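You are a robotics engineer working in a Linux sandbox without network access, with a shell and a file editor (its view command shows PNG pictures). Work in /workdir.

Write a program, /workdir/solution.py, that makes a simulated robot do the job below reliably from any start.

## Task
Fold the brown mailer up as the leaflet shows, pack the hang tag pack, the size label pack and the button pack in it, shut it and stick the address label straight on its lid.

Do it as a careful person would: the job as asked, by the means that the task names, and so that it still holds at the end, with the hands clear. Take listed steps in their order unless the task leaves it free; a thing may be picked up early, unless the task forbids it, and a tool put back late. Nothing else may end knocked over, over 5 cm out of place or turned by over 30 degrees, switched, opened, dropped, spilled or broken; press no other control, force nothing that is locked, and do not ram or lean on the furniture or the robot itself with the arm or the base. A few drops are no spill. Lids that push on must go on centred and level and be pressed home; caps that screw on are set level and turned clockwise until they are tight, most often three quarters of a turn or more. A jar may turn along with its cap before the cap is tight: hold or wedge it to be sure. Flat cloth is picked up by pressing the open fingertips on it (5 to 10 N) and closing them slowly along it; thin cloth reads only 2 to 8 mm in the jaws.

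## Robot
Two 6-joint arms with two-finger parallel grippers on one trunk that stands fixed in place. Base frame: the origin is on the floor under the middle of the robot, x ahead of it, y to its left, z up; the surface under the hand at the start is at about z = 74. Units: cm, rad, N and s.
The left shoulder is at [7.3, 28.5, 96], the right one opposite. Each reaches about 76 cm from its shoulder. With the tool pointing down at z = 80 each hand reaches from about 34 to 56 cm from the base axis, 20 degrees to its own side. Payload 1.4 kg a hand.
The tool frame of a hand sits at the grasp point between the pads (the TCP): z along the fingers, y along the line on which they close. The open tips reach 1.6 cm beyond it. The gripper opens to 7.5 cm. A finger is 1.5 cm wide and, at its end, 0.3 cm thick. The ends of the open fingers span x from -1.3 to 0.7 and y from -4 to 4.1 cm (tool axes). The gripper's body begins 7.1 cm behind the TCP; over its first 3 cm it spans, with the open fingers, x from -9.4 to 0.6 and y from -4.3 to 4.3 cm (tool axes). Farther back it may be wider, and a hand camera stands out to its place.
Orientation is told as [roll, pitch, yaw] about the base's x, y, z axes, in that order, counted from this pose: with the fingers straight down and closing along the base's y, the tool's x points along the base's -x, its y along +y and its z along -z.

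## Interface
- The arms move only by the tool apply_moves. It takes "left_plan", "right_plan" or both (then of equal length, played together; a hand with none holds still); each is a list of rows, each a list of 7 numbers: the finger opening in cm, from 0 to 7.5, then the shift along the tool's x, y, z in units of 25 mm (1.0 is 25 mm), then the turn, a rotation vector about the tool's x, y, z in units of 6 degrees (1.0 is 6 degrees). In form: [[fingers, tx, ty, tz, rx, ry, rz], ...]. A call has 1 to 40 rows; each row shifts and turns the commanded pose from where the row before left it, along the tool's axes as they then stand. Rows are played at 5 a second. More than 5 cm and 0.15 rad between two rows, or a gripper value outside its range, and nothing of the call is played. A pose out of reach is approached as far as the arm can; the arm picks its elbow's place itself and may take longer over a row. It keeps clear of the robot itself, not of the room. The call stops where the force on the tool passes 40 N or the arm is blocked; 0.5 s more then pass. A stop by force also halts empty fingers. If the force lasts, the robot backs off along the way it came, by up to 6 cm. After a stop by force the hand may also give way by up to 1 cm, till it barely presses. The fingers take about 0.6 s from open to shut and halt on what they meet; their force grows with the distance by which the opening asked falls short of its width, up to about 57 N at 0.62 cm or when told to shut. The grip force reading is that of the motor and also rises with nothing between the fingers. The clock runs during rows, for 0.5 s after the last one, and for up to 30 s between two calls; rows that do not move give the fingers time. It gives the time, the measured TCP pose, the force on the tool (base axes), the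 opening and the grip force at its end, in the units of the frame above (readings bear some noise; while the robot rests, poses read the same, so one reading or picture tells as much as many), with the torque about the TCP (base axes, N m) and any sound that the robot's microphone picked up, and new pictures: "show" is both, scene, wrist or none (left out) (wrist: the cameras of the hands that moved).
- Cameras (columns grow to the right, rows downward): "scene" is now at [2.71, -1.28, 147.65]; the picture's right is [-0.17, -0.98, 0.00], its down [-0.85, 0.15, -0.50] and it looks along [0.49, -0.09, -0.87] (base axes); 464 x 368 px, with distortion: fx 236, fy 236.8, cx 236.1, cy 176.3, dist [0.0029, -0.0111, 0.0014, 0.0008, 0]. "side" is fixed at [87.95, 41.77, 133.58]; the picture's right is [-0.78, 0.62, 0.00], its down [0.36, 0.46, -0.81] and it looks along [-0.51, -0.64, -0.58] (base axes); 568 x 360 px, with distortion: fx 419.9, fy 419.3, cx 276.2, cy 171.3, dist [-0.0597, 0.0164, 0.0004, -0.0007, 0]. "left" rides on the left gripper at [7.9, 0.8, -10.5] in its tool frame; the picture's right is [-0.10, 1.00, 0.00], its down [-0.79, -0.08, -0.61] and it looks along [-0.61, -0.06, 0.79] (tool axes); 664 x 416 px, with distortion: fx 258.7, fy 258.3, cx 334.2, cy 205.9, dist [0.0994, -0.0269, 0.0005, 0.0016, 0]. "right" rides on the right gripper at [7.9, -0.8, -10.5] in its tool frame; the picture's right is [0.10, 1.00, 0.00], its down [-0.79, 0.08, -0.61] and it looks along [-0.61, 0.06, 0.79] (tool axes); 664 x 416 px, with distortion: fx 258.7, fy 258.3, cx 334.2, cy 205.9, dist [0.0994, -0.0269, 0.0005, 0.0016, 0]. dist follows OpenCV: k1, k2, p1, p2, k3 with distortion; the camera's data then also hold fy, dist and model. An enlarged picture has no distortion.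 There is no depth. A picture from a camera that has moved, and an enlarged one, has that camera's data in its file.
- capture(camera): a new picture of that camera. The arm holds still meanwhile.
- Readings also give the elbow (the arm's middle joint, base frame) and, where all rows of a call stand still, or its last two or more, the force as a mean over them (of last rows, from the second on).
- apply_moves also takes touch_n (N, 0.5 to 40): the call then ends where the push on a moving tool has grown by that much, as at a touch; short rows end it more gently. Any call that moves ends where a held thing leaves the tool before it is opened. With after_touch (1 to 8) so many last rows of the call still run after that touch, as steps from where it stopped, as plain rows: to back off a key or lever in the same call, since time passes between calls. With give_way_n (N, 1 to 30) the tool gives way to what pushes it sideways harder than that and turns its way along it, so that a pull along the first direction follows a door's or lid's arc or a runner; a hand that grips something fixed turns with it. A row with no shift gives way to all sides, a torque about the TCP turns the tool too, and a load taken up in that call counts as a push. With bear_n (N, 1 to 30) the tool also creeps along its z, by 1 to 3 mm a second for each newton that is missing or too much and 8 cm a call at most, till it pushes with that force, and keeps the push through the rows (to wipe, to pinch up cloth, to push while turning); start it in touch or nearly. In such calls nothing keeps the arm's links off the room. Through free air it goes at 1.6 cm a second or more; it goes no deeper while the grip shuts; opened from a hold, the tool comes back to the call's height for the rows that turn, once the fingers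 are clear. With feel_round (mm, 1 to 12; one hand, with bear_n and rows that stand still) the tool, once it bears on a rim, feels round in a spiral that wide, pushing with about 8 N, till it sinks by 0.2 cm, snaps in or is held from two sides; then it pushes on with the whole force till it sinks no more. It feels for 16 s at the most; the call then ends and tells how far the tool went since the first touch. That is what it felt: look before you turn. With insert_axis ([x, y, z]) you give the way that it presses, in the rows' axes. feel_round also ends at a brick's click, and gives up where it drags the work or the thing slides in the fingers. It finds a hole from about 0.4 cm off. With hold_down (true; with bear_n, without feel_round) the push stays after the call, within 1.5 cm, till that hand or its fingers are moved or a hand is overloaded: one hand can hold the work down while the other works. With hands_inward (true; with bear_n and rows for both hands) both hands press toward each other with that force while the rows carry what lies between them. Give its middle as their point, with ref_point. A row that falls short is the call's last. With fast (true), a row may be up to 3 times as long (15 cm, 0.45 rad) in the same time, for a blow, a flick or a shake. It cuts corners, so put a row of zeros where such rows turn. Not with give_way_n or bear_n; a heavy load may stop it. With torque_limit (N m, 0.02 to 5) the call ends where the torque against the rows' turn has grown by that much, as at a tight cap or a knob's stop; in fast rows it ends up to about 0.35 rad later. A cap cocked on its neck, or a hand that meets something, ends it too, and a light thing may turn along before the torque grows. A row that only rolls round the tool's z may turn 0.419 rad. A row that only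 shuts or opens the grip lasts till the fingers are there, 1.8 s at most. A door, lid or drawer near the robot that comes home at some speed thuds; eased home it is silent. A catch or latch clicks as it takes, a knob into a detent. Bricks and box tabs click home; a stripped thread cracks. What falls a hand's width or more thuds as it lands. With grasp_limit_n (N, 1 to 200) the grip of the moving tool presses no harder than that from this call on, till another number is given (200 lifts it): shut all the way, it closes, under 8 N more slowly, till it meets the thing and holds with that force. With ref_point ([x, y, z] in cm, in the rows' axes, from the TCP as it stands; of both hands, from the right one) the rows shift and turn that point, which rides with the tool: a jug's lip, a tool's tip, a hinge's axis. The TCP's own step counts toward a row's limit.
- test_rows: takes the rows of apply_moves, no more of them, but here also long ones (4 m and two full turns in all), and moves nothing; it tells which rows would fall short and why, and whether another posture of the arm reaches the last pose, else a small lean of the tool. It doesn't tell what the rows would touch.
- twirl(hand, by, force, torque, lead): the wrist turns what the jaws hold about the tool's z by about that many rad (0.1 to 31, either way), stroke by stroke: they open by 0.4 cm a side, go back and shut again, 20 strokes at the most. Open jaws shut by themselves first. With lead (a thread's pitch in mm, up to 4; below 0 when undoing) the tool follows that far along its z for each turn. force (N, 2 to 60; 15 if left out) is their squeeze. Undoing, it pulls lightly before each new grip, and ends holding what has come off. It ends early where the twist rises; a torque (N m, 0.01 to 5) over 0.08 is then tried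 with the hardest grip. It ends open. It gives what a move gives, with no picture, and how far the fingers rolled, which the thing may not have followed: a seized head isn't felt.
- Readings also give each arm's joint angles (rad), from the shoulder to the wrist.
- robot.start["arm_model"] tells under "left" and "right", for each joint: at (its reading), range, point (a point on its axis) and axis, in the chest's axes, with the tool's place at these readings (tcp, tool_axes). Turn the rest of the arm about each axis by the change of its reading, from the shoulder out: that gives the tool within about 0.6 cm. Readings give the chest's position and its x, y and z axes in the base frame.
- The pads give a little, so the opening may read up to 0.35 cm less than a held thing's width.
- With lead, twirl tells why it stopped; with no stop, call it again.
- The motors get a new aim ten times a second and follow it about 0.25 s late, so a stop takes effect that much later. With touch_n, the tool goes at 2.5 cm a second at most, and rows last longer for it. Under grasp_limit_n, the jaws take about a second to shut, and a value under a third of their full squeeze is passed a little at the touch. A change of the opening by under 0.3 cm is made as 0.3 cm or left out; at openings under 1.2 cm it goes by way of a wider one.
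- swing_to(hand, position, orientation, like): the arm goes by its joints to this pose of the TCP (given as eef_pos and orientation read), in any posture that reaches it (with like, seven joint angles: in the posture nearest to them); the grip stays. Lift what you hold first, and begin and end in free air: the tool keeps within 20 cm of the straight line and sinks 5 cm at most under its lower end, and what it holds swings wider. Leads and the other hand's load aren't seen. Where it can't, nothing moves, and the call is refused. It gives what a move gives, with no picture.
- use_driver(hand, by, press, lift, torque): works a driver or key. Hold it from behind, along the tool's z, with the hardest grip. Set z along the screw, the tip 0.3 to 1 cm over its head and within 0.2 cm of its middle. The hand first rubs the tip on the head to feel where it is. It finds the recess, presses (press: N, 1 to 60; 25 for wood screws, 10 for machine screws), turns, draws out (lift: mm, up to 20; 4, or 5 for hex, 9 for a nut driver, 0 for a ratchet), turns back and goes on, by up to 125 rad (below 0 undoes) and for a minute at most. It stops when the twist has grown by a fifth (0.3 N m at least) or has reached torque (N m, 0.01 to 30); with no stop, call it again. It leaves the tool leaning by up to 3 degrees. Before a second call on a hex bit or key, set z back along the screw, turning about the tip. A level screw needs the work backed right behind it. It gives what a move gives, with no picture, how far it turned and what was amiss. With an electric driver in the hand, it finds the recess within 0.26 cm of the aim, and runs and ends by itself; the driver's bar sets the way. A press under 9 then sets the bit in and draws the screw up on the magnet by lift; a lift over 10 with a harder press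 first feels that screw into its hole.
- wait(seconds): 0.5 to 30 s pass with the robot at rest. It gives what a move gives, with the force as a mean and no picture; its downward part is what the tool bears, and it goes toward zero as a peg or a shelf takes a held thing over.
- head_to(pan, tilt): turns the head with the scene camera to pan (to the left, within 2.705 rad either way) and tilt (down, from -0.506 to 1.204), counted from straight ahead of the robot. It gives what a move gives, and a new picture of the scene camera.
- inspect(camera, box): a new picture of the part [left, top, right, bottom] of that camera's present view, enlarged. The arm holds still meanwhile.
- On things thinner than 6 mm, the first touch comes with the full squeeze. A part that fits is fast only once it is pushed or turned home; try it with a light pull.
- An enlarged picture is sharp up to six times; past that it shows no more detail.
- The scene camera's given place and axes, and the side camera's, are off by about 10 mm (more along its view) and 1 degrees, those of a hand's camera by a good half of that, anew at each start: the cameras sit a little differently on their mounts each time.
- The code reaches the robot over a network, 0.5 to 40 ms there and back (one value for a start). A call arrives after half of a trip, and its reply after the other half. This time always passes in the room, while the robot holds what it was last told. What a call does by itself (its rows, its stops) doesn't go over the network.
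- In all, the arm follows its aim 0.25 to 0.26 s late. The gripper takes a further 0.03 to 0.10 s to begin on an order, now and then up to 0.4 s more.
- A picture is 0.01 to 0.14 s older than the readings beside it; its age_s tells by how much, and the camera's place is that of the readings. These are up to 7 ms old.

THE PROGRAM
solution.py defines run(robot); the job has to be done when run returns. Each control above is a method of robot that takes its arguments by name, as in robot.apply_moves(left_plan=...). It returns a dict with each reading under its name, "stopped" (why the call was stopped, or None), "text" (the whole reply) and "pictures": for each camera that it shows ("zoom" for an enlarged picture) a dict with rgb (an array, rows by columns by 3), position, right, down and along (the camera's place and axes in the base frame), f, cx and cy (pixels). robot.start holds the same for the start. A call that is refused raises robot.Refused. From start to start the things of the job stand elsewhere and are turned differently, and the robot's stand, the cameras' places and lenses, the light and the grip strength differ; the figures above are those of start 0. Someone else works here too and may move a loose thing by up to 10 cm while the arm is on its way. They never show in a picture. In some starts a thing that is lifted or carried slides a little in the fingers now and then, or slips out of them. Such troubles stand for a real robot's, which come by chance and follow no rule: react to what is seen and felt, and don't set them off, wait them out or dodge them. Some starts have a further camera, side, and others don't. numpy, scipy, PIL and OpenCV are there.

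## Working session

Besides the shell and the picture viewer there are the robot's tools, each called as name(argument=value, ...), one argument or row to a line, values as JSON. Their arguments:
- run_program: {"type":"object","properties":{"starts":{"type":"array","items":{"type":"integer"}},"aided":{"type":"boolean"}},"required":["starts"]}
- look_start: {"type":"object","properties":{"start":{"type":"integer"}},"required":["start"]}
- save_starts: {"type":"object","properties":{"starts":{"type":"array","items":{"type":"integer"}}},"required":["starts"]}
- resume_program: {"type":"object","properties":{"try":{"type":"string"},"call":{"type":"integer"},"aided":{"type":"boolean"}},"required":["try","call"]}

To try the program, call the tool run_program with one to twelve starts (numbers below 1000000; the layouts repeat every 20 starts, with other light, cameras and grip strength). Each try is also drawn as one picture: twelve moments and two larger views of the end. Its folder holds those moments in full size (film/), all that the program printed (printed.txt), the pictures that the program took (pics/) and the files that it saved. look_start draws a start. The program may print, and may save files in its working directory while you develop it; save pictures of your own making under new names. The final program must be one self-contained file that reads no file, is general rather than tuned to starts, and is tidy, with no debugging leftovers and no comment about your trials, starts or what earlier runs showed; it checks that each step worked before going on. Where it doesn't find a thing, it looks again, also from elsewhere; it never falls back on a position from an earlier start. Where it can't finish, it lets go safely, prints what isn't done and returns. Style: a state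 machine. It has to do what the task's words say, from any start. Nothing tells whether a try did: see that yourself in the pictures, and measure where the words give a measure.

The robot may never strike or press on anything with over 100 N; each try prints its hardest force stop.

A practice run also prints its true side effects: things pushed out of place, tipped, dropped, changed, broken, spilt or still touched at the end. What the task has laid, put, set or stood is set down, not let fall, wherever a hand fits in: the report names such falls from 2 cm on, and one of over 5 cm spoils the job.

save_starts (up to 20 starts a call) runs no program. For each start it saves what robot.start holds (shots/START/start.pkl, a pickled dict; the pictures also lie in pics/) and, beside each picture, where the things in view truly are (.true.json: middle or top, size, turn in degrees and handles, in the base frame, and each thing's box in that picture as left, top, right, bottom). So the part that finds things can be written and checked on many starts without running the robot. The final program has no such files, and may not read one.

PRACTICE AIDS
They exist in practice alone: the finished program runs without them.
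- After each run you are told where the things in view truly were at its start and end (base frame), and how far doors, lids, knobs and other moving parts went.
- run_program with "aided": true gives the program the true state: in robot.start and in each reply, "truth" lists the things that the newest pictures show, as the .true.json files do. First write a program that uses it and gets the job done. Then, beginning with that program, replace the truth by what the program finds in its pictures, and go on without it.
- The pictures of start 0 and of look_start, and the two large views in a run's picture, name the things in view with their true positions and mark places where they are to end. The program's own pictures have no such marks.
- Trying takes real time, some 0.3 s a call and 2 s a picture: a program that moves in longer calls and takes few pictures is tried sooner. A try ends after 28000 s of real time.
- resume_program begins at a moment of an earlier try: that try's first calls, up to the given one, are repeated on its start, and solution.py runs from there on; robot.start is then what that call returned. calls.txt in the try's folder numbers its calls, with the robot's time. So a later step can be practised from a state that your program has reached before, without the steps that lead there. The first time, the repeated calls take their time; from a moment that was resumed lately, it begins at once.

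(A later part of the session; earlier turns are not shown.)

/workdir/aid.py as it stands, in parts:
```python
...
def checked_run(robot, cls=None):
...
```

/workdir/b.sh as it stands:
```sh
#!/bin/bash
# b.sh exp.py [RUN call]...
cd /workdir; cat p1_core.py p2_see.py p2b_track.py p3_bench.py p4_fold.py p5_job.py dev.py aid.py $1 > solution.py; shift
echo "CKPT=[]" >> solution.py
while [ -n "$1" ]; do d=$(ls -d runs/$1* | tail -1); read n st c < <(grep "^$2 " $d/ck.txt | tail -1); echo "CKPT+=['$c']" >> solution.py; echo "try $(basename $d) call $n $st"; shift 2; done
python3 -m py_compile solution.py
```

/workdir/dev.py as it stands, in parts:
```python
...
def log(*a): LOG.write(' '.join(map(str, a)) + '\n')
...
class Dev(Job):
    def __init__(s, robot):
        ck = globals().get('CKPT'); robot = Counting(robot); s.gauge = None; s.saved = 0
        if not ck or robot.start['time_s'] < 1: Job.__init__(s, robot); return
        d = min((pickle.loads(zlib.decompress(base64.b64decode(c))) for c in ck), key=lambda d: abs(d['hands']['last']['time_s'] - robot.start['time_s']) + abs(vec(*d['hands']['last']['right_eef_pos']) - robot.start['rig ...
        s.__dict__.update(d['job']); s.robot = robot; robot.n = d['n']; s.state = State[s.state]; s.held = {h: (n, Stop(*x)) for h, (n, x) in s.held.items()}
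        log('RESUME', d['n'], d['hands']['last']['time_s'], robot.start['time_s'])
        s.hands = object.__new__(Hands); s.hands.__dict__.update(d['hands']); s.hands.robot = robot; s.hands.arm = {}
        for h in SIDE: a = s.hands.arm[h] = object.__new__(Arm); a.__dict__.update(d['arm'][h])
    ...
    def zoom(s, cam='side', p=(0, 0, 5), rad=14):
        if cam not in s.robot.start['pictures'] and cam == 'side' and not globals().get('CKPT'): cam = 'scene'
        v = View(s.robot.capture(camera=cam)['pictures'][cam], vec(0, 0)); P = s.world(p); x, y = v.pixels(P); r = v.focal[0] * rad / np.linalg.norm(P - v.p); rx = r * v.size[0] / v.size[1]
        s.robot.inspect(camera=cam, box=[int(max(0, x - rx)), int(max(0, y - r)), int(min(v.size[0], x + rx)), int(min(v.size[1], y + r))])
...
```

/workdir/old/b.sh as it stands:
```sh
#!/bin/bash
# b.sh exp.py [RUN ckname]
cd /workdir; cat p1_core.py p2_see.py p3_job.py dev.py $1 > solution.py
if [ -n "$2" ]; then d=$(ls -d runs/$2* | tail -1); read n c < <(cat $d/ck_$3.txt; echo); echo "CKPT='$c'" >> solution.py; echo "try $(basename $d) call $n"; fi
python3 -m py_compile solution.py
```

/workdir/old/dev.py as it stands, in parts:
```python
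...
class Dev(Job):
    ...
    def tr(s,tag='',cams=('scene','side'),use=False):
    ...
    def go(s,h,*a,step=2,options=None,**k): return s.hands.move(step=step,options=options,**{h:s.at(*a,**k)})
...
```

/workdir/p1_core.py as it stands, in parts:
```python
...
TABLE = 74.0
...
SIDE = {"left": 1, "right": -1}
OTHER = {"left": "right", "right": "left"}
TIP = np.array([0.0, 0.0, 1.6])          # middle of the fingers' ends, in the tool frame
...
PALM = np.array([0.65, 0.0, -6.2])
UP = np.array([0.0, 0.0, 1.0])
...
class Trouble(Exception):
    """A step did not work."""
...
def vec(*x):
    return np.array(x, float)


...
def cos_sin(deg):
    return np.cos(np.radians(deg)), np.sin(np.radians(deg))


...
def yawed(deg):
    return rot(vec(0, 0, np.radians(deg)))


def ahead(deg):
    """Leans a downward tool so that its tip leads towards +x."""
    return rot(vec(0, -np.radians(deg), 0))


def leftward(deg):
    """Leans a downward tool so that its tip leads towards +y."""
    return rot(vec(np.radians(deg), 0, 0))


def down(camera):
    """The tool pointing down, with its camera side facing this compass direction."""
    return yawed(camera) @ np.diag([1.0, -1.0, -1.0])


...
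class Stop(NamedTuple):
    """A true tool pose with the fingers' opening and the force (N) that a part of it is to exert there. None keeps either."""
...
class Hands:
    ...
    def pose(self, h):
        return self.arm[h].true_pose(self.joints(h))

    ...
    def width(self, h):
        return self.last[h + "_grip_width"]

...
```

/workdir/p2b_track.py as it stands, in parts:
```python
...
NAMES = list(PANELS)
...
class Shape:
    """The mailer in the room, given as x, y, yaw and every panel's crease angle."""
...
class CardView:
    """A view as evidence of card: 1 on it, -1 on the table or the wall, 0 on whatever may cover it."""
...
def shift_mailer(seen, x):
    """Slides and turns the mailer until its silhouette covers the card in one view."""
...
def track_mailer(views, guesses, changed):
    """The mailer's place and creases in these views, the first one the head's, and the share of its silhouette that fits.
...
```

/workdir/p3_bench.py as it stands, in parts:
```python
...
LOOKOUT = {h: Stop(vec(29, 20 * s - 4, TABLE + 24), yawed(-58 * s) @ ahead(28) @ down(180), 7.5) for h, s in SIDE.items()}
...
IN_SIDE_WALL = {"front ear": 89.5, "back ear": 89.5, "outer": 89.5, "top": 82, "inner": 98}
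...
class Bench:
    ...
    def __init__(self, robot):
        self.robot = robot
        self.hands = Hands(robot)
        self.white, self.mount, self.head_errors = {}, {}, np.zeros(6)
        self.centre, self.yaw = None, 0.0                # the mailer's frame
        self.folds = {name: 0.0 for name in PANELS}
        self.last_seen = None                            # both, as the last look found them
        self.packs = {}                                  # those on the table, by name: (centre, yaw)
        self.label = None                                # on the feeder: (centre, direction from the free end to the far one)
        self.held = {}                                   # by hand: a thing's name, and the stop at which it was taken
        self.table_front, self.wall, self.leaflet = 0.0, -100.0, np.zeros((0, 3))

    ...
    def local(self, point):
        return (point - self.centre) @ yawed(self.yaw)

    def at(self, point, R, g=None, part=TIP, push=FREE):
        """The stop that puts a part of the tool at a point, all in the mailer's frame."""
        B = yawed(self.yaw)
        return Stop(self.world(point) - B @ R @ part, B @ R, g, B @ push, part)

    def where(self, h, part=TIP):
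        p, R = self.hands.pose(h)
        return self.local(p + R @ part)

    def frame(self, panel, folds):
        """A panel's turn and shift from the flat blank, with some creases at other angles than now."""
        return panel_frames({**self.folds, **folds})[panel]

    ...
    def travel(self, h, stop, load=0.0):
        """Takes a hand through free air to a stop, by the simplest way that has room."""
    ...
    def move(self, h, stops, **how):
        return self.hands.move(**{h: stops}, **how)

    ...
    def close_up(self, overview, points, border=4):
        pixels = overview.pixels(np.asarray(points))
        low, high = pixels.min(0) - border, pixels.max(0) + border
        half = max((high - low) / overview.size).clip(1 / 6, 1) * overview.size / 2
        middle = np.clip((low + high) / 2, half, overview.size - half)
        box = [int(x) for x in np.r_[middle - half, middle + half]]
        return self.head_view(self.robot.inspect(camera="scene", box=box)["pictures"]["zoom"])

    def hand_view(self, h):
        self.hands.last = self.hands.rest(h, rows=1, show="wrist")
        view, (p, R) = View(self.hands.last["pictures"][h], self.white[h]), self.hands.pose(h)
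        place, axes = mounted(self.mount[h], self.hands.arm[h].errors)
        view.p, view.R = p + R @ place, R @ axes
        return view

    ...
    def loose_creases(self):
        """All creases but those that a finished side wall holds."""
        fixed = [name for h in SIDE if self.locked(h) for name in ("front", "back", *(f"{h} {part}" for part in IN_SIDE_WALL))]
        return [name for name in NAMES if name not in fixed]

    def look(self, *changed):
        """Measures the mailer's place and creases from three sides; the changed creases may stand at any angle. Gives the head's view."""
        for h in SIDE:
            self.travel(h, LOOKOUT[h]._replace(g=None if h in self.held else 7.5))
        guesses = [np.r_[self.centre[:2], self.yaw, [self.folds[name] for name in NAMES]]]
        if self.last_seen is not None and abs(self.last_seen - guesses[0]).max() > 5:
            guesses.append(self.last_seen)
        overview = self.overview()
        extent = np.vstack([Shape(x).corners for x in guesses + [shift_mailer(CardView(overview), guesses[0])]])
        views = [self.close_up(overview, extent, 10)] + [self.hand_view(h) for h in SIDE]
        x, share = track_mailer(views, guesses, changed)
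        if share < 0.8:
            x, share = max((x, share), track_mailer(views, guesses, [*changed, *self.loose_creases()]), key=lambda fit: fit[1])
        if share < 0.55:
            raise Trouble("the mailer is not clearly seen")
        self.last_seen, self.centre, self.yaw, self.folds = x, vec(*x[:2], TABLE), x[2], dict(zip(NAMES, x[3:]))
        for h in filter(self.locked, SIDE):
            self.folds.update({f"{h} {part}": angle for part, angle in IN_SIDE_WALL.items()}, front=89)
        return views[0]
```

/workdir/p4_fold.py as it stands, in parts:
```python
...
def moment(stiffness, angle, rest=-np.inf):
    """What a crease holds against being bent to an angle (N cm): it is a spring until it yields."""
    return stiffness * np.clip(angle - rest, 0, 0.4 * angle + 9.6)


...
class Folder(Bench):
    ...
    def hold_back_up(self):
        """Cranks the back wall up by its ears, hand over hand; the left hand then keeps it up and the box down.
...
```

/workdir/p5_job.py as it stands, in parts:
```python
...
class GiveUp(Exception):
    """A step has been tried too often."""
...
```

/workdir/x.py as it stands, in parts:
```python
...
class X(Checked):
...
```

```bash
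cd /workdir; ls -dt runs/* | head -3; for d in $(ls -dt runs/* | head -2); do echo == $d; cut -c1-230 $d/log.txt; done
```

```text
runs/106_start102
runs/105_start100
runs/104_start117
== runs/106_start102
RESUME 506 763.9 763.9
- 506 hold_back_up
  TR 525 start ro=? rt=? ri=? box [39.7 -4.1] -4 0 | r g=3.00 gf=0 tip=[-14.42 -26.51  24.37] f=[-0.  0.  0.] read=[ 0. -0.  1.]
        tips [-14.72 -25.01  24.36] [-14.72 -28.01  24.38] palm [-15.1  -26.47  32.17] y [ 0.    1.   -0.01] holder [3.13 8.25 3.09] [-1.  1. -7.]
     plan 41.309733159694176 0.1609963795807705 34.44112603710117 lead [  2.7  -14.8    7.05] lean 38 g 5.00 [0. 0. 0.]
     plan 41.309733159694176 0.1609963795807705 34.44112603710117 lead [  2.7  -14.8    7.05] lean 38 g 5.00 [0. 0. 0.]
  TR 531 touch ro=41.5 rt=0.5 ri=33.4 box [39.7 -4.1] -4 0 | r g=5.02 gf=0 tip=[  2.89 -16.83   5.52] f=[-2. -1.  2.] read=[ 1. -0. -0.]
        tips [  2.68 -14.71   6.88] [  2.68 -18.69   3.81] palm [ -3.15 -19.87   9.46] y [0.   0.79 0.61] holder [3.14 8.24 3.1 ] [-1.  1. -7.]
     plan 55 3 37.44112603710117 lead [  2.7  -12.73   8.29] lean 42 g 4.95 [ 0.1  0.6 -0.1]
     plan 70 6 44.44112603710117 lead [  2.7  -10.01   8.96] lean 49 g 4.93 [ 0.2  1.1 -0.6]
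     plan 85 8 60 lead [ 2.7  -7.1   8.42] lean 56 g 4.71 [ 0.2  1.2 -2.3]
     plan 88 10 74 lead [ 2.7  -6.3   7.64] lean 47 g 4.41 [ 0.1  0.5 -3.5]
     plan 89 12 88 lead [ 2.7  -6.02  6.83] lean 36 g 4.02 [ 0.2  0.8 -3.8]
  TR 533 r88 ro=90.4 rt=13.2 ri=94.7 box [39.7 -4.1] -4 0 | r g=4.03 gf=1 tip=[ 3.   -7.74  6.01] f=[ 1.  1. -5.] read=[-0. -0.  1.]
        tips [ 2.8  -6.    7.04] [ 2.8  -9.22  4.63] palm [ -3.11 -10.67   9.92] y [0.  0.8 0.6] holder [3.15 8.23 3.1 ] [-0.  1. -7.]
     plan 89 12 105 lead [ 2.7  -6.14  5.98] lean 27 g 3.38 [ 0.2  1.2 -3.8]
  TR 537 r105 ro=89.9 rt=12.5 ri=110.1 box [39.7 -4.1] -4 0 | r g=3.37 gf=0 tip=[ 2.88 -7.37  5.53] f=[-0. -0. -3.] read=[ 0. -0.  1.]
        tips [ 2.66 -5.78  6.12] [ 2.68 -8.76  4.55] palm [-3.18 -9.71  9.9 ] y [-0.01  0.88  0.47] holder [3.16 8.23 3.1 ] [-0.  1. -7.]
     plan 89 12 122 lead [ 2.7  -6.52  5.18] lean 16 g 2.74 [ 0.3  1.7 -3.3]
  TR 541 r122 ro=90.2 rt=9.9 ri=128.5 box [39.7 -4.1] -4 0 | r g=2.71 gf=1 tip=[ 2.8  -7.39  4.99] f=[-1. -0. -1.] read=[ 0. -0.  1.]
        tips [ 2.57 -6.03  5.17] [ 2.6  -8.63  4.39] palm [-3.24 -8.89  9.74] y [-0.01  0.96  0.29] holder [3.17 8.23 3.1 ] [-1.  1. -7.]
     plan 89 20 132 lead [ 2.7  -7.04  4.37] lean 0 g 2.12 [ 0.4  2.  -2.2]
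   STOP 544 stopped in row 3 (right hand): the held thing left the tool; the commanded pose is now the measured one
  TR 546 r132 ro=90.4 rt=27.7 ri=125.2 box [39.7 -4.2] -4 0 | r g=2.15 gf=2 tip=[ 2.79 -7.54  4.63] f=[ 1.  1. -2.] read=[-2. -4.  2.]
        tips [ 2.57 -6.46  4.44] [ 2.59 -8.61  4.39] palm [-3.24 -7.73  9.61] y [-0.01  1.    0.02] holder [3.16 8.08 3.03] [-1.  1. -7.]
   STOP 549 stopped in row 2 (right hand): the held thing left the tool; the commanded pose is now the measured one
  TR 551 a3.6 ro=90.4 rt=32.8 ri=124.4 box [39.9 -4.3] -3 0 | r g=1.95 gf=4 tip=[ 3.22 -7.95  4.54] f=[ 3.  0. -5.] read=[-2. -0.  6.]
        tips [ 3.03 -6.97  4.34] [ 3.01 -8.92  4.31] palm [-2.98 -7.96  9.31] y [0.01 1.   0.01] holder [3.21 8.01 3.07] [-1.  1. -7.]
  TR 555 a3.1 ro=90.4 rt=38.5 ri=123.6 box [40.  -4.4] -2 0 | r g=1.68 gf=6 tip=[ 3.44 -8.09  4.44] f=[ 5.  1. -8.] read=[-3. -1.  7.]
        tips [ 3.25 -7.25  4.22] [ 3.23 -8.93  4.21] palm [-2.83 -8.09  9.13] y [0.01 1.   0.01] holder [3.21 8.03 3.06] [-1.  1. -7.]
  TR 559 a2.7 ro=90.4 rt=43.7 ri=123.7 box [40.1 -4.4] -2 0 | r g=1.39 gf=12 tip=[ 3.61 -8.2   4.31] f=[ 6.  1. -9.] read=[-4. -2.  9.]
        tips [ 3.42 -7.5   4.09] [ 3.4  -8.89  4.08] palm [-2.7  -8.17  8.94] y [0.01 1.   0.01] holder [3.21 8.04 3.06] [-1.  1. -7.]
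  TR 563 a2.2 ro=90.4 rt=48.5 ri=122.7 box [40.1 -4.4] -2 0 | r g=1.39 gf=6 tip=[ 3.84 -8.22  3.33] f=[-1. -0. -9.] read=[-1.  0.  9.]
        tips [ 3.66 -7.51  3.12] [ 3.64 -8.9   3.09] palm [-2.52 -8.24  7.88] y [0.01 1.   0.02] holder [3.21 8.04 3.06] [-1.  1. -7.]
  TR 567 a1.9 ro=90.4 rt=50.6 ri=122.7 box [40.1 -4.4] -2 0 | r g=1.35 gf=5 tip=[ 3.64 -8.19  2.51] f=[-3. -1. -8.] read=[ 3. -0.  7.]
        tips [ 3.44 -7.51  2.3 ] [ 3.44 -8.86  2.27] palm [-2.65 -8.3   7.17] y [0.   1.   0.02] holder [3.22 8.02 3.07] [-1.  1. -7.]
   STOP 570 stopped in row 5 (right hand): the held thing left the tool; the commanded pose is now the measured one
  TR 572 p24 ro=90.3 rt=54.2 ri=120.1 box [40.2 -4.6] -2 0 | r g=1.29 gf=2 tip=[ 3.32 -8.48  1.96] f=[  0.  -2. -17.] read=[ 1.  0. 24.]
        tips [ 3.12 -7.83  1.75] [ 3.12 -9.12  1.72] palm [-2.94 -8.63  6.66] y [-0.    1.    0.02] holder [3.25 7.93 3.03] [-2.  2. -6.]
PRINT Gave up exp. Not done: locking the side walls; packing the packs; folding the lid's wings; shutting the lid; sticking the label on; pressing the label down
label in box frame [ 5.29 32.72  7.5 ] -16.0 0
END SIDE_WALLS 574 813.0
== runs/105_start100
RESUME 475 715.6 715.6
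- 475 hold_back_up
  TR 494 start ro=? rt=? ri=? box [39.7 -4.6] -3 0 | r g=3.02 gf=0 tip=[-14.58 -26.55  24.32] f=[0. 0. 1.] read=[ 0. -0.  0.]
        tips [-14.87 -25.04  24.32] [-14.88 -28.06  24.33] palm [-15.2  -26.53  32.13] y [ 0.  1. -0.] holder [3.29 8.17 2.89] [-2.  2. -5.]
     plan 42.31972886369568 0.10497205827598624 33.924378245495305 lead [  2.7  -14.7    7.15] lean 38 g 5.00 [0. 0. 0.]
     plan 42.31972886369568 0.10497205827598624 33.924378245495305 lead [  2.7  -14.7    7.15] lean 38 g 5.00 [0. 0. 0.]
  TR 500 touch ro=43.0 rt=1.4 ri=35.3 box [39.7 -4.6] -3 0 | r g=5.00 gf=0 tip=[  2.91 -16.9    5.74] f=[ 0.  0. -0.] read=[ 0. -1. -3.]
        tips [  2.71 -14.79   7.11] [  2.69 -18.73   4.03] palm [ -3.16 -19.92   9.65] y [0.   0.79 0.62] holder [3.29 8.16 2.89] [-2.  2. -5.]
     plan 55 3 36.924378245495305 lead [  2.7  -12.75   8.29] lean 42 g 4.96 [ 0.1  0.6 -0.1]
     plan 70 6 43.924378245495305 lead [  2.7  -10.03   8.97] lean 49 g 4.94 [ 0.2  1.1 -0.6]
     plan 85 8 60 lead [ 2.7  -7.1   8.42] lean 56 g 4.71 [ 0.2  1.2 -2.4]
     plan 88 10 74 lead [ 2.7  -6.3   7.64] lean 47 g 4.41 [ 0.1  0.5 -3.5]
     plan 89 12 88 lead [ 2.7  -6.02  6.83] lean 36 g 4.02 [ 0.2  0.8 -3.8]
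  TR 502 r88 ro=90.4 rt=13.9 ri=96.5 box [39.7 -4.6] -3 0 | r g=4.03 gf=1 tip=[ 2.89 -7.83  5.65] f=[-1.  0. -4.] read=[ 2. -0. -0.]
        tips [ 2.69 -6.08  6.67] [ 2.68 -9.33  4.29] palm [ -3.2  -10.74   9.62] y [0.   0.81 0.59] holder [3.29 8.16 2.89] [-2.  2. -5.]
     plan 89 12 105 lead [ 2.7  -6.14  5.98] lean 27 g 3.38 [ 0.2  1.2 -3.8]
  TR 506 r105 ro=90.3 rt=12.7 ri=114.6 box [39.7 -4.6] -3 0 | r g=3.17 gf=1 tip=[ 2.79 -7.68  5.21] f=[-1. -0. -3.] read=[ 1. -0.  1.]
        tips [ 2.58 -6.18  5.74] [ 2.58 -9.    4.29] palm [-3.25 -9.96  9.63] y [-0.    0.89  0.46] holder [3.29 8.16 2.89] [-2.  2. -5.]
     plan 89 12 122 lead [ 2.7  -6.52  5.18] lean 16 g 2.74 [ 0.3  1.6 -3.3]
  TR 510 r122 ro=90.3 rt=10.8 ri=128.4 box [39.7 -4.5] -3 0 | r g=2.74 gf=1 tip=[ 2.63 -7.61  4.78] f=[-1.  0. -2.] read=[ 0. -1.  1.]
        tips [ 2.4  -6.23  4.95] [ 2.43 -8.87  4.2 ] palm [-3.4  -9.03  9.57] y [-0.01  0.96  0.27] holder [3.29 8.17 2.88] [-2.  2. -5.]
     plan 89 20 132 lead [ 2.7  -7.04  4.37] lean 0 g 2.12 [ 0.4  1.9 -2.2]
  TR 514 r132 ro=90.3 rt=26.2 ri=125.2 box [39.7 -4.5] -3 0 | r g=2.12 gf=7 tip=[ 2.63 -7.74  4.63] f=[ 3.  1. -4.] read=[-5. -4.  5.]
        tips [ 2.41 -6.67  4.43] [ 2.42 -8.79  4.39] palm [-3.39 -7.86  9.64] y [-0.    1.    0.02] holder [3.3  8.17 2.88] [-2.  1. -5.]
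   STOP 517 stopped in row 2 (right hand): the held thing left the tool; the commanded pose is now the measured one
   STOP 518 stopped in row 2 (right hand): the held thing left the tool; the commanded pose is now the measured one
  TR 520 a3.6 ro=90.4 rt=31.6 ri=124.6 box [40.  -4.7] -2 0 | r g=1.84 gf=9 tip=[ 3.19 -7.98  4.63] f=[ 5.  2. -7.] read=[-4. -2.  6.]
        tips [ 3.   -7.06  4.41] [ 2.97 -8.9   4.4 ] palm [-3.02 -7.93  9.4 ] y [0.01 1.   0.  ] holder [3.34 8.06 2.83] [-2.  2. -5.]
  TR 524 a3.1 ro=90.4 rt=35.2 ri=124.3 box [40.  -4.7] -1 0 | r g=1.69 gf=12 tip=[ 3.38 -8.15  4.58] f=[  7.   2. -10.] read=[-5. -3.  9.]
        tips [ 3.19 -7.3   4.36] [ 3.18 -8.99  4.36] palm [-2.88 -8.1   9.27] y [0.01 1.   0.  ] holder [3.36 8.09 2.85] [-2.  1. -5.]
  TR 528 a2.7 ro=90.4 rt=39.7 ri=124.2 box [40.1 -4.7] -1 0 | r g=1.48 gf=16 tip=[ 3.64 -8.24  4.55] f=[  9.   3. -12.] read=[-5. -3. 10.]
        tips [ 3.45 -7.49  4.33] [ 3.43 -8.97  4.33] palm [-2.68 -8.17  9.18] y [0.01 1.   0.  ] holder [3.37 8.16 2.85] [-2.  1. -5.]
  TR 532 a2.2 ro=90.4 rt=44.7 ri=123.6 box [40.1 -4.7] 0 0 | r g=1.40 gf=13 tip=[ 3.79 -8.3   3.95] f=[  8.   2. -17.] read=[-8. -3. 16.]
        tips [ 3.6  -7.6   3.72] [ 3.6  -9.    3.72] palm [-2.58 -8.27  8.5 ] y [ 0.  1. -0.] holder [3.37 8.16 2.85] [-2.  1. -5.]
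  TR 536 a1.9 ro=90.4 rt=48.8 ri=123.4 box [40.2 -4.7] 0 0 | r g=1.37 gf=10 tip=[ 3.94 -8.35  3.1 ] f=[  1.   1. -13.] read=[-3. -0. 15.]
        tips [ 3.75 -7.66  2.87] [ 3.74 -9.03  2.87] palm [-2.44 -8.31  7.64] y [0.01 1.   0.  ] holder [3.37 8.16 2.85] [-2.  1. -5.]
  TR 540 p24 ro=90.4 rt=50.1 ri=123.1 box [40.2 -4.7] 0 0 | r g=1.33 gf=9 tip=[ 3.35 -8.47  1.89] f=[ -4.  -2. -12.] read=[ 5.  1. 14.]
        tips [ 3.16 -7.81  1.66] [ 3.16 -9.14  1.66] palm [-2.96 -8.46  6.51] y [-0.  1. -0.] holder [3.36 8.14 2.86] [-2.  1. -5.]
PRINT Gave up exp. Not done: locking the side walls; packing the packs; folding the lid's wings; shutting the lid; sticking the label on; pressing the label down
label in box frame [14.1 21.7  7.5] 24.0 0
END SIDE_WALLS 542 761.1
```

```bash
cd /workdir
cat p2b_track.py
```

```text
# ---------------------------------------------------------------- following the mailer as it is folded

NAMES = list(PANELS)
CREASE_RANGE = {"outer": (0, 96), "inner": (0, 180), "back": (0, 100), "lid": (-15, 96), "ear": (-15, 110)}


def lineage(name):
    return [] if name == "base" else [name] + lineage(PANELS[name][0])


def rim_table():
    """Points along every panel's outline: its number, the point, the outward direction and whether the edge is a cut one."""
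    rows = []
    for number, (*_, outline) in enumerate(PANELS.values()):
        corners = np.array(outline, np.float32)
        for a, b in zip(corners, np.roll(corners, 1, 0)):
            out = unit(vec(b[1] - a[1], a[0] - b[0]) + 1e-9)
            out *= -cv2.pointPolygonTest(corners, tuple((a + b) / 2 + 0.02 * out), False)
            count = round(np.linalg.norm(b - a) / RIM_STEP)
            rows += [(number, *(a + (b - a) * (k + 0.5) / count), CARD / 2, *out, 0) for k in range(count)]
    rows = np.array(rows)
    return rows[:, 0].astype(int), rows[:, 1:4], rows[:, 4:]


def panel_map():
    """The panels' numbers all over the flat blank, and -1 off it."""
    numbers = np.full((60 * GRID, 60 * GRID), -1, np.int8)
    for number, (*_, outline) in enumerate(PANELS.values()):
        cv2.fillPoly(numbers, [np.round((np.array(outline) + GRID_ORIGIN) * GRID).astype(np.int32)], number)
    return numbers


RIM_STEP = 0.7
RIM_PANEL, RIM_POINT, RIM_OUT = rim_table()
PANEL_MAP = panel_map()
RIM_CUT = PANEL_MAP[tuple(((RIM_POINT + 0.12 * RIM_OUT)[:, 1::-1] * GRID + GRID_ORIGIN[::-1] * GRID).round().astype(int).T)] < 0
TURNS_WITH = np.array([[crease in lineage(name) for crease in NAMES] for name in NAMES])
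CORNER_PANEL = np.concatenate([[k] * len(PANELS[name][3]) for k, name in enumerate(NAMES)])
CORNER_POINT = np.array([(u, v, CARD / 2) for *_, outline in PANELS.values() for u, v in outline])


class Shape:
    """The mailer in the room, given as x, y, yaw and every panel's crease angle."""

    def __init__(self, x):
        frames, B = panel_frames(dict(zip(NAMES, x[3:]))), yawed(x[2])
        self.centre = vec(x[0], x[1], TABLE)
        self.R, self.t = B @ np.array([frames[name][0] for name in NAMES]), np.array([frames[name][1] for name in NAMES]) @ B.T + self.centre
        self.corners = self.placed(CORNER_PANEL, CORNER_POINT)

    def placed(self, panels, points):
        return np.einsum("nij,nj->ni", self.R[panels], points) + self.t[panels]

    def silhouette(self, view, shrink):
        pixels = np.round(((view.pixels(self.corners) + 0.5) / shrink - 0.5) * 16).astype(np.int32)
        mask = np.zeros((view.size[::-1] // shrink).astype(int), np.uint8)
        for k in range(len(NAMES)):
            cv2.fillPoly(mask, [pixels[CORNER_PANEL == k]], 1, shift=4)
        return mask

    def edges(self, view):
        """The rim points in view: their numbers, places, directions across the edge, lengths, and whether card lies behind."""
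        R, points = self.R[RIM_PANEL], self.placed(RIM_PANEL, RIM_POINT)
        out, sight = np.einsum("nij,nj->ni", R, RIM_OUT), points - view.p
        distance = np.linalg.norm(sight, axis=1)
        across = np.cross(sight, np.cross(out, R[..., 2])) / distance[:, None]
        length = np.linalg.norm(across, axis=1)
        across *= (np.copysign(1, (across * out).sum(1)) / (length + 1e-9))[:, None]
        points += across * abs((across * R[..., 2]).sum(1))[:, None] * CARD / 2
        eye, rays = np.einsum("ki,kij->kj", view.p - self.t, self.R)[:, None], (points + 0.25 * across - view.p) @ self.R
        far = (CARD / 2 - eye[..., 2]) / (rays[..., 2] + 1e-9)
        cells = np.clip((eye[..., :2] + far[..., None] * rays[..., :2] + GRID_ORIGIN) * GRID + 0.5, 0, 60 * GRID - 1).astype(int)
        hit = PANEL_MAP[cells[..., 1], cells[..., 0]] == np.arange(len(NAMES))[:, None]
        behind = (np.where(hit, far, np.inf).min(0) - 1) * distance
        seen = np.flatnonzero(((behind > 0.6) | (RIM_CUT & (behind > -0.2))) & view.shows(points, 4))
        return seen, points[seen], across[seen], length[seen] * RIM_STEP, np.isfinite(behind[seen])

    def motion(self, rim, points, across):
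        """How far rim points move across their edges for each cm or degree."""
        pivots = self.placed(np.arange(len(NAMES)), np.array([(*PANELS[name][1], CARD / 2) for name in NAMES]))
        axes = np.einsum("kij,kj->ki", self.R, np.array([(*PANELS[name][2], 0) for name in NAMES]))
        creases = (np.cross(axes, points[:, None] - pivots) * across[:, None]).sum(2) * TURNS_WITH[RIM_PANEL[rim]]
        return np.c_[across[:, :2], np.radians(np.cross(points - self.centre, across)[:, 2]), np.radians(creases)]


class CardView:
    """A view as evidence of card: 1 on it, -1 on the table or the wall, 0 on whatever may cover it."""

    def __init__(self, view):
        warm, off = view.tint[..., 0], view.tint[..., 1] - 0.44 * view.tint[..., 0]
        usual = np.median(view.light[(abs(view.tint) < 0.06).all(-1) & (view.light > np.median(view.light) - 0.2)])
        card = np.clip((warm - 0.2) / 0.1, -1, 1)
        coloured = np.clip((np.maximum(abs(off), warm - 0.55) - 0.06) / 0.04, 0, 1)
        dark = np.clip((usual - 0.65 - view.light) / 0.2, 0, 1) * (card < 0)
        self.view, self.card = view, (card * (1 - coloured) * (1 - dark)).astype(np.float32)
        columns, rows = (view.size // 4).astype(int)
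        self.small = self.card[:4 * rows, :4 * columns].reshape(rows, 4, columns, 4).mean((1, 3))
        self.both = np.dstack([self.card, view.light])

    def steps(self, points, across, inner, offsets):
        """How much the picture looks like an edge of card at these offsets (cm) from rim points."""
        first = self.view.pixels(points)
        per_cm = self.view.pixels(points + across) - first
        pixel = 1.3 * per_cm / (np.linalg.norm(per_cm, axis=1)[:, None] + 1e-9)
        middle = first[:, None] + offsets[:, None] * per_cm[:, None]
        inside, outside = sample(self.both, middle - pixel[:, None]), sample(self.both, middle + pixel[:, None])
        contrast = abs(inside[..., 1] - outside[..., 1])
        on_card = np.clip(np.minimum(inside[..., 0], outside[..., 0]) + 0.7, 0, 1) * (np.maximum(inside[..., 0], outside[..., 0]) > 0.3)
        return np.where(inner[:, None], on_card * contrast / (contrast + 0.1), (inside[..., 0] - outside[..., 0]) / 2)

    def score(self, shape):
        _, points, across, length, inner = shape.edges(self.view)
        if not len(points):
            return 0.0
        cell = (4 * np.linalg.norm(shape.centre - self.view.p) / self.view.focal[0]) ** 2
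        edges = self.steps(points, across, inner, vec(-0.15, 0, 0.15)).max(1)
        return (edges - 0.35) @ length + 0.3 * cell * self.small[shape.silhouette(self.view, 4) > 0].sum()


def shift_mailer(seen, x):
    """Slides and turns the mailer until its silhouette covers the card in one view."""
    view, padded, best = seen.view, np.pad(seen.small - 0.2 * (seen.small != 0), 36), (-np.inf,)
    for turn in range(-44, 45, 4):
        turned = x + turn * (np.arange(len(x)) == 2)
        mask = Shape(turned).silhouette(view, 4).astype(np.float32)
        score = cv2.matchTemplate(padded.astype(np.float32), mask - (cv2.dilate(mask, np.ones((7, 7))) - mask) / 2, cv2.TM_CCORR) / mask.sum()
        best = max(best, (score.max() - abs(turn) / 2000, turn, *cv2.minMaxLoc(score)[3]))
    z = Shape(x).corners[:, 2].mean()
    moved = view.on_level(view.pixels(vec(x[0], x[1], z)) + 4 * (vec(*best[2:]) - 36), z)[0]
    return np.r_[moved[:2], x[2] + best[1], x[3:]]


def refine_mailer(views, x, spread, reaches):
    """Draws the mailer's edges onto those of the pictures; also gives the share of its silhouette that fits."""
    start, prior, share = x, np.diag(1 / spread ** 2), 0.0
    for reach in reaches:
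        shape, offsets, rows = Shape(x), np.linspace(-reach, reach, 17), []
        for seen in views:
            rim, points, across, length, inner = shape.edges(seen.view)
            if len(rim):
                steps = seen.steps(points, across, inner, offsets)
                peaks = np.maximum(0, steps - 0.7 * steps.max(1)[:, None]) * np.exp(-(offsets / reach) ** 2)
                peaks *= abs(offsets - offsets[peaks.argmax(1), None]) < 0.25
                rows.append(np.c_[peaks @ offsets / (peaks.sum(1) + 1e-9), steps.max(1), length, inner, shape.motion(rim, points, across)])
        rows = np.vstack(rows)
        (miss, strength, length, inner), J, step = rows[:, :4].T, rows[:, 4:], 0 * x
        for _ in range(3):
            weight = length * np.clip(strength - 0.25, 0, 1) / (1 + ((miss - J @ step) / (reach / 3)) ** 2) / 0.15 ** 2
            step = np.linalg.solve(J.T @ (J * weight[:, None]) + prior, J.T @ (weight * miss) + prior @ (start - x))
        x = x + step
        share = np.average((strength > 0.35) & (abs(miss) < 0.25), weights=length * (1 - inner) + 1e-9)
    return x, share


def bent(x, name, angle):
    """The mailer with one crease at another angle; an inner wall shares its angle with the wall's top."""
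    x, k = x.copy(), 3 + NAMES.index(name)
    x[k] = angle
    if name.endswith("inner"):
        x[k - 1] = np.interp(angle, [70, 96, 110, 180], [0, 21, 38, 82])
        x[k] -= x[k - 1]
    return x


def track_mailer(views, guesses, changed):
    """The mailer's place and creases in these views, the first one the head's, and the share of its silhouette that fits.

    guesses are likely states, the likeliest first; the changed creases are tried at every angle.
    """
    views = [CardView(view) for view in views]
    changed = [name for name in NAMES[1:] if name in changed and not name.endswith("top")]

    def spread(of_changed, of_others):
        return np.r_[3, 3, 10, [of_changed if name in changed else 0.5 if name.endswith("top") else of_others for name in NAMES]]

    def score(x):
        shape = Shape(x)
        return sum(seen.score(shape) for seen in views) - 0.03 * np.minimum(abs(x - guesses[0])[3:], 60).sum()

    kept = [refine_mailer(views, shift_mailer(views[0], shift_mailer(views[0], x)), spread(0.5, 0.5), (1.2, 0.7, 0.4))[0] for x in guesses]
    for name in changed * min(2, len(changed)):
        low, high = CREASE_RANGE.get(name.split()[-1], (0, 120))
        peaks = [(score(x), x) for x in kept]
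        for x in kept:
            tried = [bent(x, name, angle) for angle in range(low, high + 1, 3)]
            scores = np.r_[-np.inf, [score(x) for x in tried], -np.inf]
            peaks += [(s, x) for s, x, a, b in zip(scores[1:], tried, scores, scores[2:]) if s >= max(a, b)]
        kept, top = [], max(s for s, _ in peaks)
        for s, x in sorted(peaks, key=lambda peak: -peak[0]):
            if len(kept) < 3 and s > top - 25 and all(abs(x - other).max() > 7 for other in kept):
                kept.append(x)
        kept = [refine_mailer(views, x, spread(12, 0.5), (0.6, 0.4))[0] for x in kept]
    return max((refine_mailer(views, x, spread(12, 3), (0.7, 0.5, 0.35, 0.35)) for x in kept), key=lambda fit: score(fit[0]))
```

```bash
cd /workdir && python3 - <<'E'
s=open('p3_bench.py').read()
old=s[s.index('    def look(self, *changed):'):]
new='''    def look(self, *changed):
        """Measures the mailer's place and creases with the head and the free hands; the changed creases may stand at any angle.

        Gives the head's view.
        """
        free = [h for h in SIDE if h != self.holder]
        for h in free:
            self.travel(h, LOOKOUT[h]._replace(g=None if h in self.held else 7.5))
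        guesses = [np.r_[self.centre[:2], self.yaw, [self.folds[name] for name in NAMES]]]
        if self.last_seen is not None and abs(self.last_seen - guesses[0]).max() > 5:
            guesses.append(self.last_seen)
        overview = self.overview()
        extent = np.vstack([Shape(x).corners for x in guesses + [shift_mailer(CardView(overview), guesses[0])]])
        views = [self.close_up(overview, extent, 10)] + [self.hand_view(h) for h in free]
        uncovered = 0.8 if self.holder else 1.0
        x, share = track_mailer(views, guesses, changed)
        if share < 0.8 * uncovered:
            x, share = max((x, share), track_mailer(views, guesses, [*changed, *self.loose_creases()]), key=lambda fit: fit[1])
        if share < 0.55 * uncovered:
            raise Trouble("the mailer is not clearly seen")
        self.last_seen, self.centre, self.yaw, self.folds = x, vec(*x[:2], TABLE), x[2], dict(zip(NAMES, x[3:]))
        for h in filter(self.locked, SIDE):
            self.folds.update({f"{h} {part}": angle for part, angle in IN_SIDE_WALL.items()}, front=89)
        return views[0]
'''
s=s.replace(old,new)
s=s.replace("""        self.table_front, self.wall, self.leaflet = 0.0""","""        self.holder = None                               # the hand that stays on the box while the other one works
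        self.table_front, self.wall, self.leaflet = 0.0""")
open('p3_bench.py','w').write(s)
s=open('dev.py').read()
s=s.replace("        s.__dict__.update(d['job']); s.robot","        s.holder = None; s.__dict__.update(d['job']); s.robot")
open('dev.py','w').write(s)
E
cat > x.py <<'E'
TESTROWS = 0
class X(Checked):
    def see(s, tag, h, pic=False):
        s.tr(tag, [h + ' outer', h + ' top', h + ' inner'], h, cams=('side', 'scene'), hs=(h,))
        p, R = s.hands.pose(h); B = yawed(s.yaw); g = s.hands.width(h)
        log('        tips', *[s.local(p + R @ vec(0.3, k * g / 2, 1.6)).round(1) for k in (1, -1)], 'palm', s.where(h, PALM).round(1), 'holder', s.where(OTHER[h]).round(1))
        if pic: s.zoom('scene', (0, 8.5 * SIDE[h], 4), 9)
    def do_side_walls(self):
        self.hold_back_up(); self.holder = 'left'; self.look('back')
        self.roll_wall('right'); self.look('right outer', 'right inner')
        raise GiveUp('exp')
    def roll_wall(self, h):
        hands, s, forward, radius = self.hands, SIDE[h], ahead(46) @ down(180), 4.3
        outer0, top0, inner0 = (self.folds[f"{h} {name}"] for name in ("outer", "top", "inner"))

        def rolling(outer, top, inner, off=0.0, load=1):
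            outer, top, inner = max(outer, outer0), max(top, top0), max(inner, inner0)
            folds = {h + " outer": outer, h + " top": top, h + " inner": inner}
            (Q, t), (P, c) = self.frame(h + " inner", folds), self.frame(h + " outer", folds)
            lead = Q @ vec(2.7, s * (15.81 + radius), 0) + t
            across = lead - (P @ vec(2.7, s * 11.4, -0.1) + c)
            lean = np.clip(np.degrees(np.arctan2(across[2], -s * across[1])), 0, np.interp(outer, [45, 85], [38, 54]))
            g = max(min(5, np.linalg.norm(across)), across @ P[:, 2] / cos_sin(lean + outer - 90)[0], 1.3)
            closing = np.clip((top + inner - 125) / 30, 0, 1)
            push = load * ((1 - closing) * moment(0.24, inner, inner0 - 3) / radius * Q[:, 2] + (outer > 85) * vec(0.3, -1.5 * s, -2 * closing))
            log('     plan', outer, top, inner, 'lead', lead.round(2), 'lean %.0f g %.2f' % (lean, g), push.round(1))
            return self.at(lead - off * Q[:, 2], leftward(-s * lean) @ forward, g, vec(0.3, -s * g / 2, 1.6), push)

        def astride(z, g, force=0, u=2.7):
            return self.at((u, s * 8.45, z), forward, g, TIP, -force * UP)._replace(part=PALM)

        clear = rolling(0, 0, 0, off=2, load=0)
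        self.travel(h, clear._replace(p=clear.p + yawed(self.yaw) @ vec(-3, 2 * s, 6)))
        self.move(h, [clear._replace(p=clear.p + yawed(self.yaw) @ vec(-2, 1.5 * s, 1)), clear, rolling(0, 0, 0, load=0)])
        self.move(h, [rolling(*x) for x in ((55, 3, inner0 + 3), (70, 6, inner0 + 10), (85, 8, 60), (88, 10, 74), (89, 12, 88))])
        self.see('r88', h, 1)
        self.move(h, [rolling(*x) for x in ((89, 12, 104), (89, 12, 118), (89, 18, 126), (90, 32, 125), (90, 48, 124))])
        self.see('r172', h, 1)
        self.move(h, [astride(2.2, 1.3, 6), astride(1.9, 1.3, 12), astride(1.9, 1.3, 12)])
        self.see('a', h, 1)
        self.folds.update({h + " outer": 90, h + " top": 85, h + " inner": 95})
        self.seat_tabs(h)
        p, R = hands.pose(h)
        self.move(h, [Stop(p, R, 1.3, -3 * UP, PALM), astride(2.7, 1.3)], options=dict(grasp_limit_n=200))
        self.move(h, [astride(2.7, 3)] * 2 + [astride(10, 3, u=-4.3)])
    def seat_tabs(self, h):
        hands = self.hands
        def press(force, g, limit):
            self.move(h, [Stop(*hands.pose(h), g, -force * UP, PALM)] * 3, options=dict(grasp_limit_n=limit))
            self.see(f'p{force},{g}', h)
        hands.clicks = 0
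        press(24, 1.3, 200)
        for force in (27, 29, 32):
            if hands.clicks >= 2:
                break
            for step in ((10, 1.3, 200), (10, 0, 25), (force, 0, 25), (force, 1.3, 200)):
                press(*step)
    def free_hands(s): pass
    def recover(s): raise GiveUp('trouble')
def run(robot): checked_run(robot, X)
E
./b.sh x.py 104_start100 475 104_start102 506
```

```text
try 104_start100 call 475 SIDE_WALLS
try 104_start102 call 506 SIDE_WALLS
```

resume_program(
  try="104_start102",
  call=506,
  aided=true,
)

```text
start 102: the program ran to its end; ended at 840 s after 72 calls; force stops 0; side effects: parcel left back ear is still touched; picture: runs/107_start102/film.png
truly, at the start (base frame, cm): brown mailer middle [25.5, -2.3, 74.1], turned -96.0 degrees; hang tag pack middle [39.0, -32.9, 74.8], turned 47.0 degrees; brown mailer inside top [25.9, -2.3, 74.3], turned -96.0 degrees; size label pack middle [52.4, -30.7, 74.8], turned -74.0 degrees; button pack middle [24.0, -33.9, 74.8], turned -62.0 degrees; address label middle [46.4, 27.2, 81.5], turned -109.0 degrees; brown mailer left outer wall middle [26.8, 9.6, 74.1], turned to -0.0 degrees (shut 90.0, open 0.0); brown mailer back wall middle [34.3, -3.2, 74.1], turned to -0.0 degrees (shut 90.0, open 0.0); brown mailer right inner wall middle [23.6, -21.1, 74.1], turned to 0.0 degrees (shut 90.0, open 0.0); brown mailer right back ear middle [33.0, -14.1, 74.1], turned to 0.0 degrees (shut 90.0, open 0.0); brown mailer left back ear middle [35.3, 7.7, 74.1], turned to 0.0 degrees (shut 90.0, open 0.0); brown mailer right wall top middle [23.9, -17.7, 74.1], turned to 0.0 degrees (shut 90.0, open 0.0); brown mailer left wall top middle [27.2, 13.1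, 74.1], turned to 0.0 degrees (shut 90.0, open 0.0); brown mailer front wall middle [16.8, -1.4, 74.1], turned to 0.0 degrees (shut 90.0, open 0.0); brown mailer right outer wall middle [24.3, -14.2, 74.1], turned to -0.0 degrees (shut 90.0, open 0.0); brown mailer left front ear middle [18.1, 9.5, 74.1], turned to -0.0 degrees (shut 90.0, open 0.0)
truly, at the end (base frame, cm): brown mailer middle [38.9, -4.7, 74.1], turned -95.0 degrees; hang tag pack middle [33.9, -35.0, 74.8], turned -1.0 degrees; brown mailer inside top [39.3, -4.7, 74.3], turned -95.0 degrees; size label pack middle [52.4, -30.7, 74.8], turned -74.0 degrees; button pack middle [24.0, -33.9, 74.8], turned -62.0 degrees; address label middle [46.4, 27.2, 81.5], turned -109.0 degrees; brown mailer left back ear middle [42.8, 3.3, 77.2], turned to 94.8 degrees (shut 90.0, open 0.0); brown mailer left outer wall middle [39.9, 6.5, 76.3], turned to 42.0 degrees (shut 90.0, open 0.0); brown mailer left front ear middle [36.1, 4.4, 77.5], turned to 83.5 degrees (shut 90.0, open 0.0); brown mailer left wall top middle [40.1, 9.1, 78.6], turned to 1.2 degrees (shut 90.0, open 0.0); brown mailer left inner wall middle [40.2, 10.1, 81.8], turned to 31.7 degrees (shut 90.0, open 0.0); brown mailer back wall middle [44.6, -5.2, 77.3], turned to 88.5 degrees (shut 90.0, open 0.0); brown mailer left lid wing middle [45.7, 4.8, 86.0], turned to 0.2 degrees (shut 90.0, open 0.0); brown mailer front wall middle [32.8, -4.1, 77.2], turned to 82.2 degrees (shut 90.0, open 0.0); brown mailer lid middle [44.8, -5.2, 85.9], turned to -0.0 degrees (shut 90.0, open 0.0); brown mailer right back ear middle [41.3, -13.6, 77.2], turned to 86.4 degrees (shut 90.0, open 0.0)
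truly, parts that move: brown mailer left outer wall turns from 90 (shut) to 0 (open) degrees: -0 at the start, -0 to 43.3 on the way, 42 at the end; brown mailer back wall turns from 90 (shut) to 0 (open) degrees: -0 at the start, -0 to 88.5 on the way, 88.5 at the end; brown mailer right inner wall turns from 90 (shut) to 0 (open) degrees: 0 at the start, 0 to 123.7 on the way, 70.2 at the end; brown mailer right back ear turns from 90 (shut) to 0 (open) degrees: 0 at the start, 0 to 90.1 on the way, 86.4 at the end; brown mailer left back ear turns from 90 (shut) to 0 (open) degrees: 0 at the start, 0 to 96.2 on the way, 94.8 at the end; brown mailer right wall top turns from 90 (shut) to 0 (open) degrees: 0 at the start, 0 to 70.9 on the way, 40.5 at the end; brown mailer left wall top turns from 90 (shut) to 0 (open) degrees: 0 at the start, 0 to 1.2 on the way, 1.2 at the end; brown mailer front wall turns from 90 (shut) to 0 (open) degrees: 0 at the start, 0 to 82.2 on the way, 82.2 at the end
```

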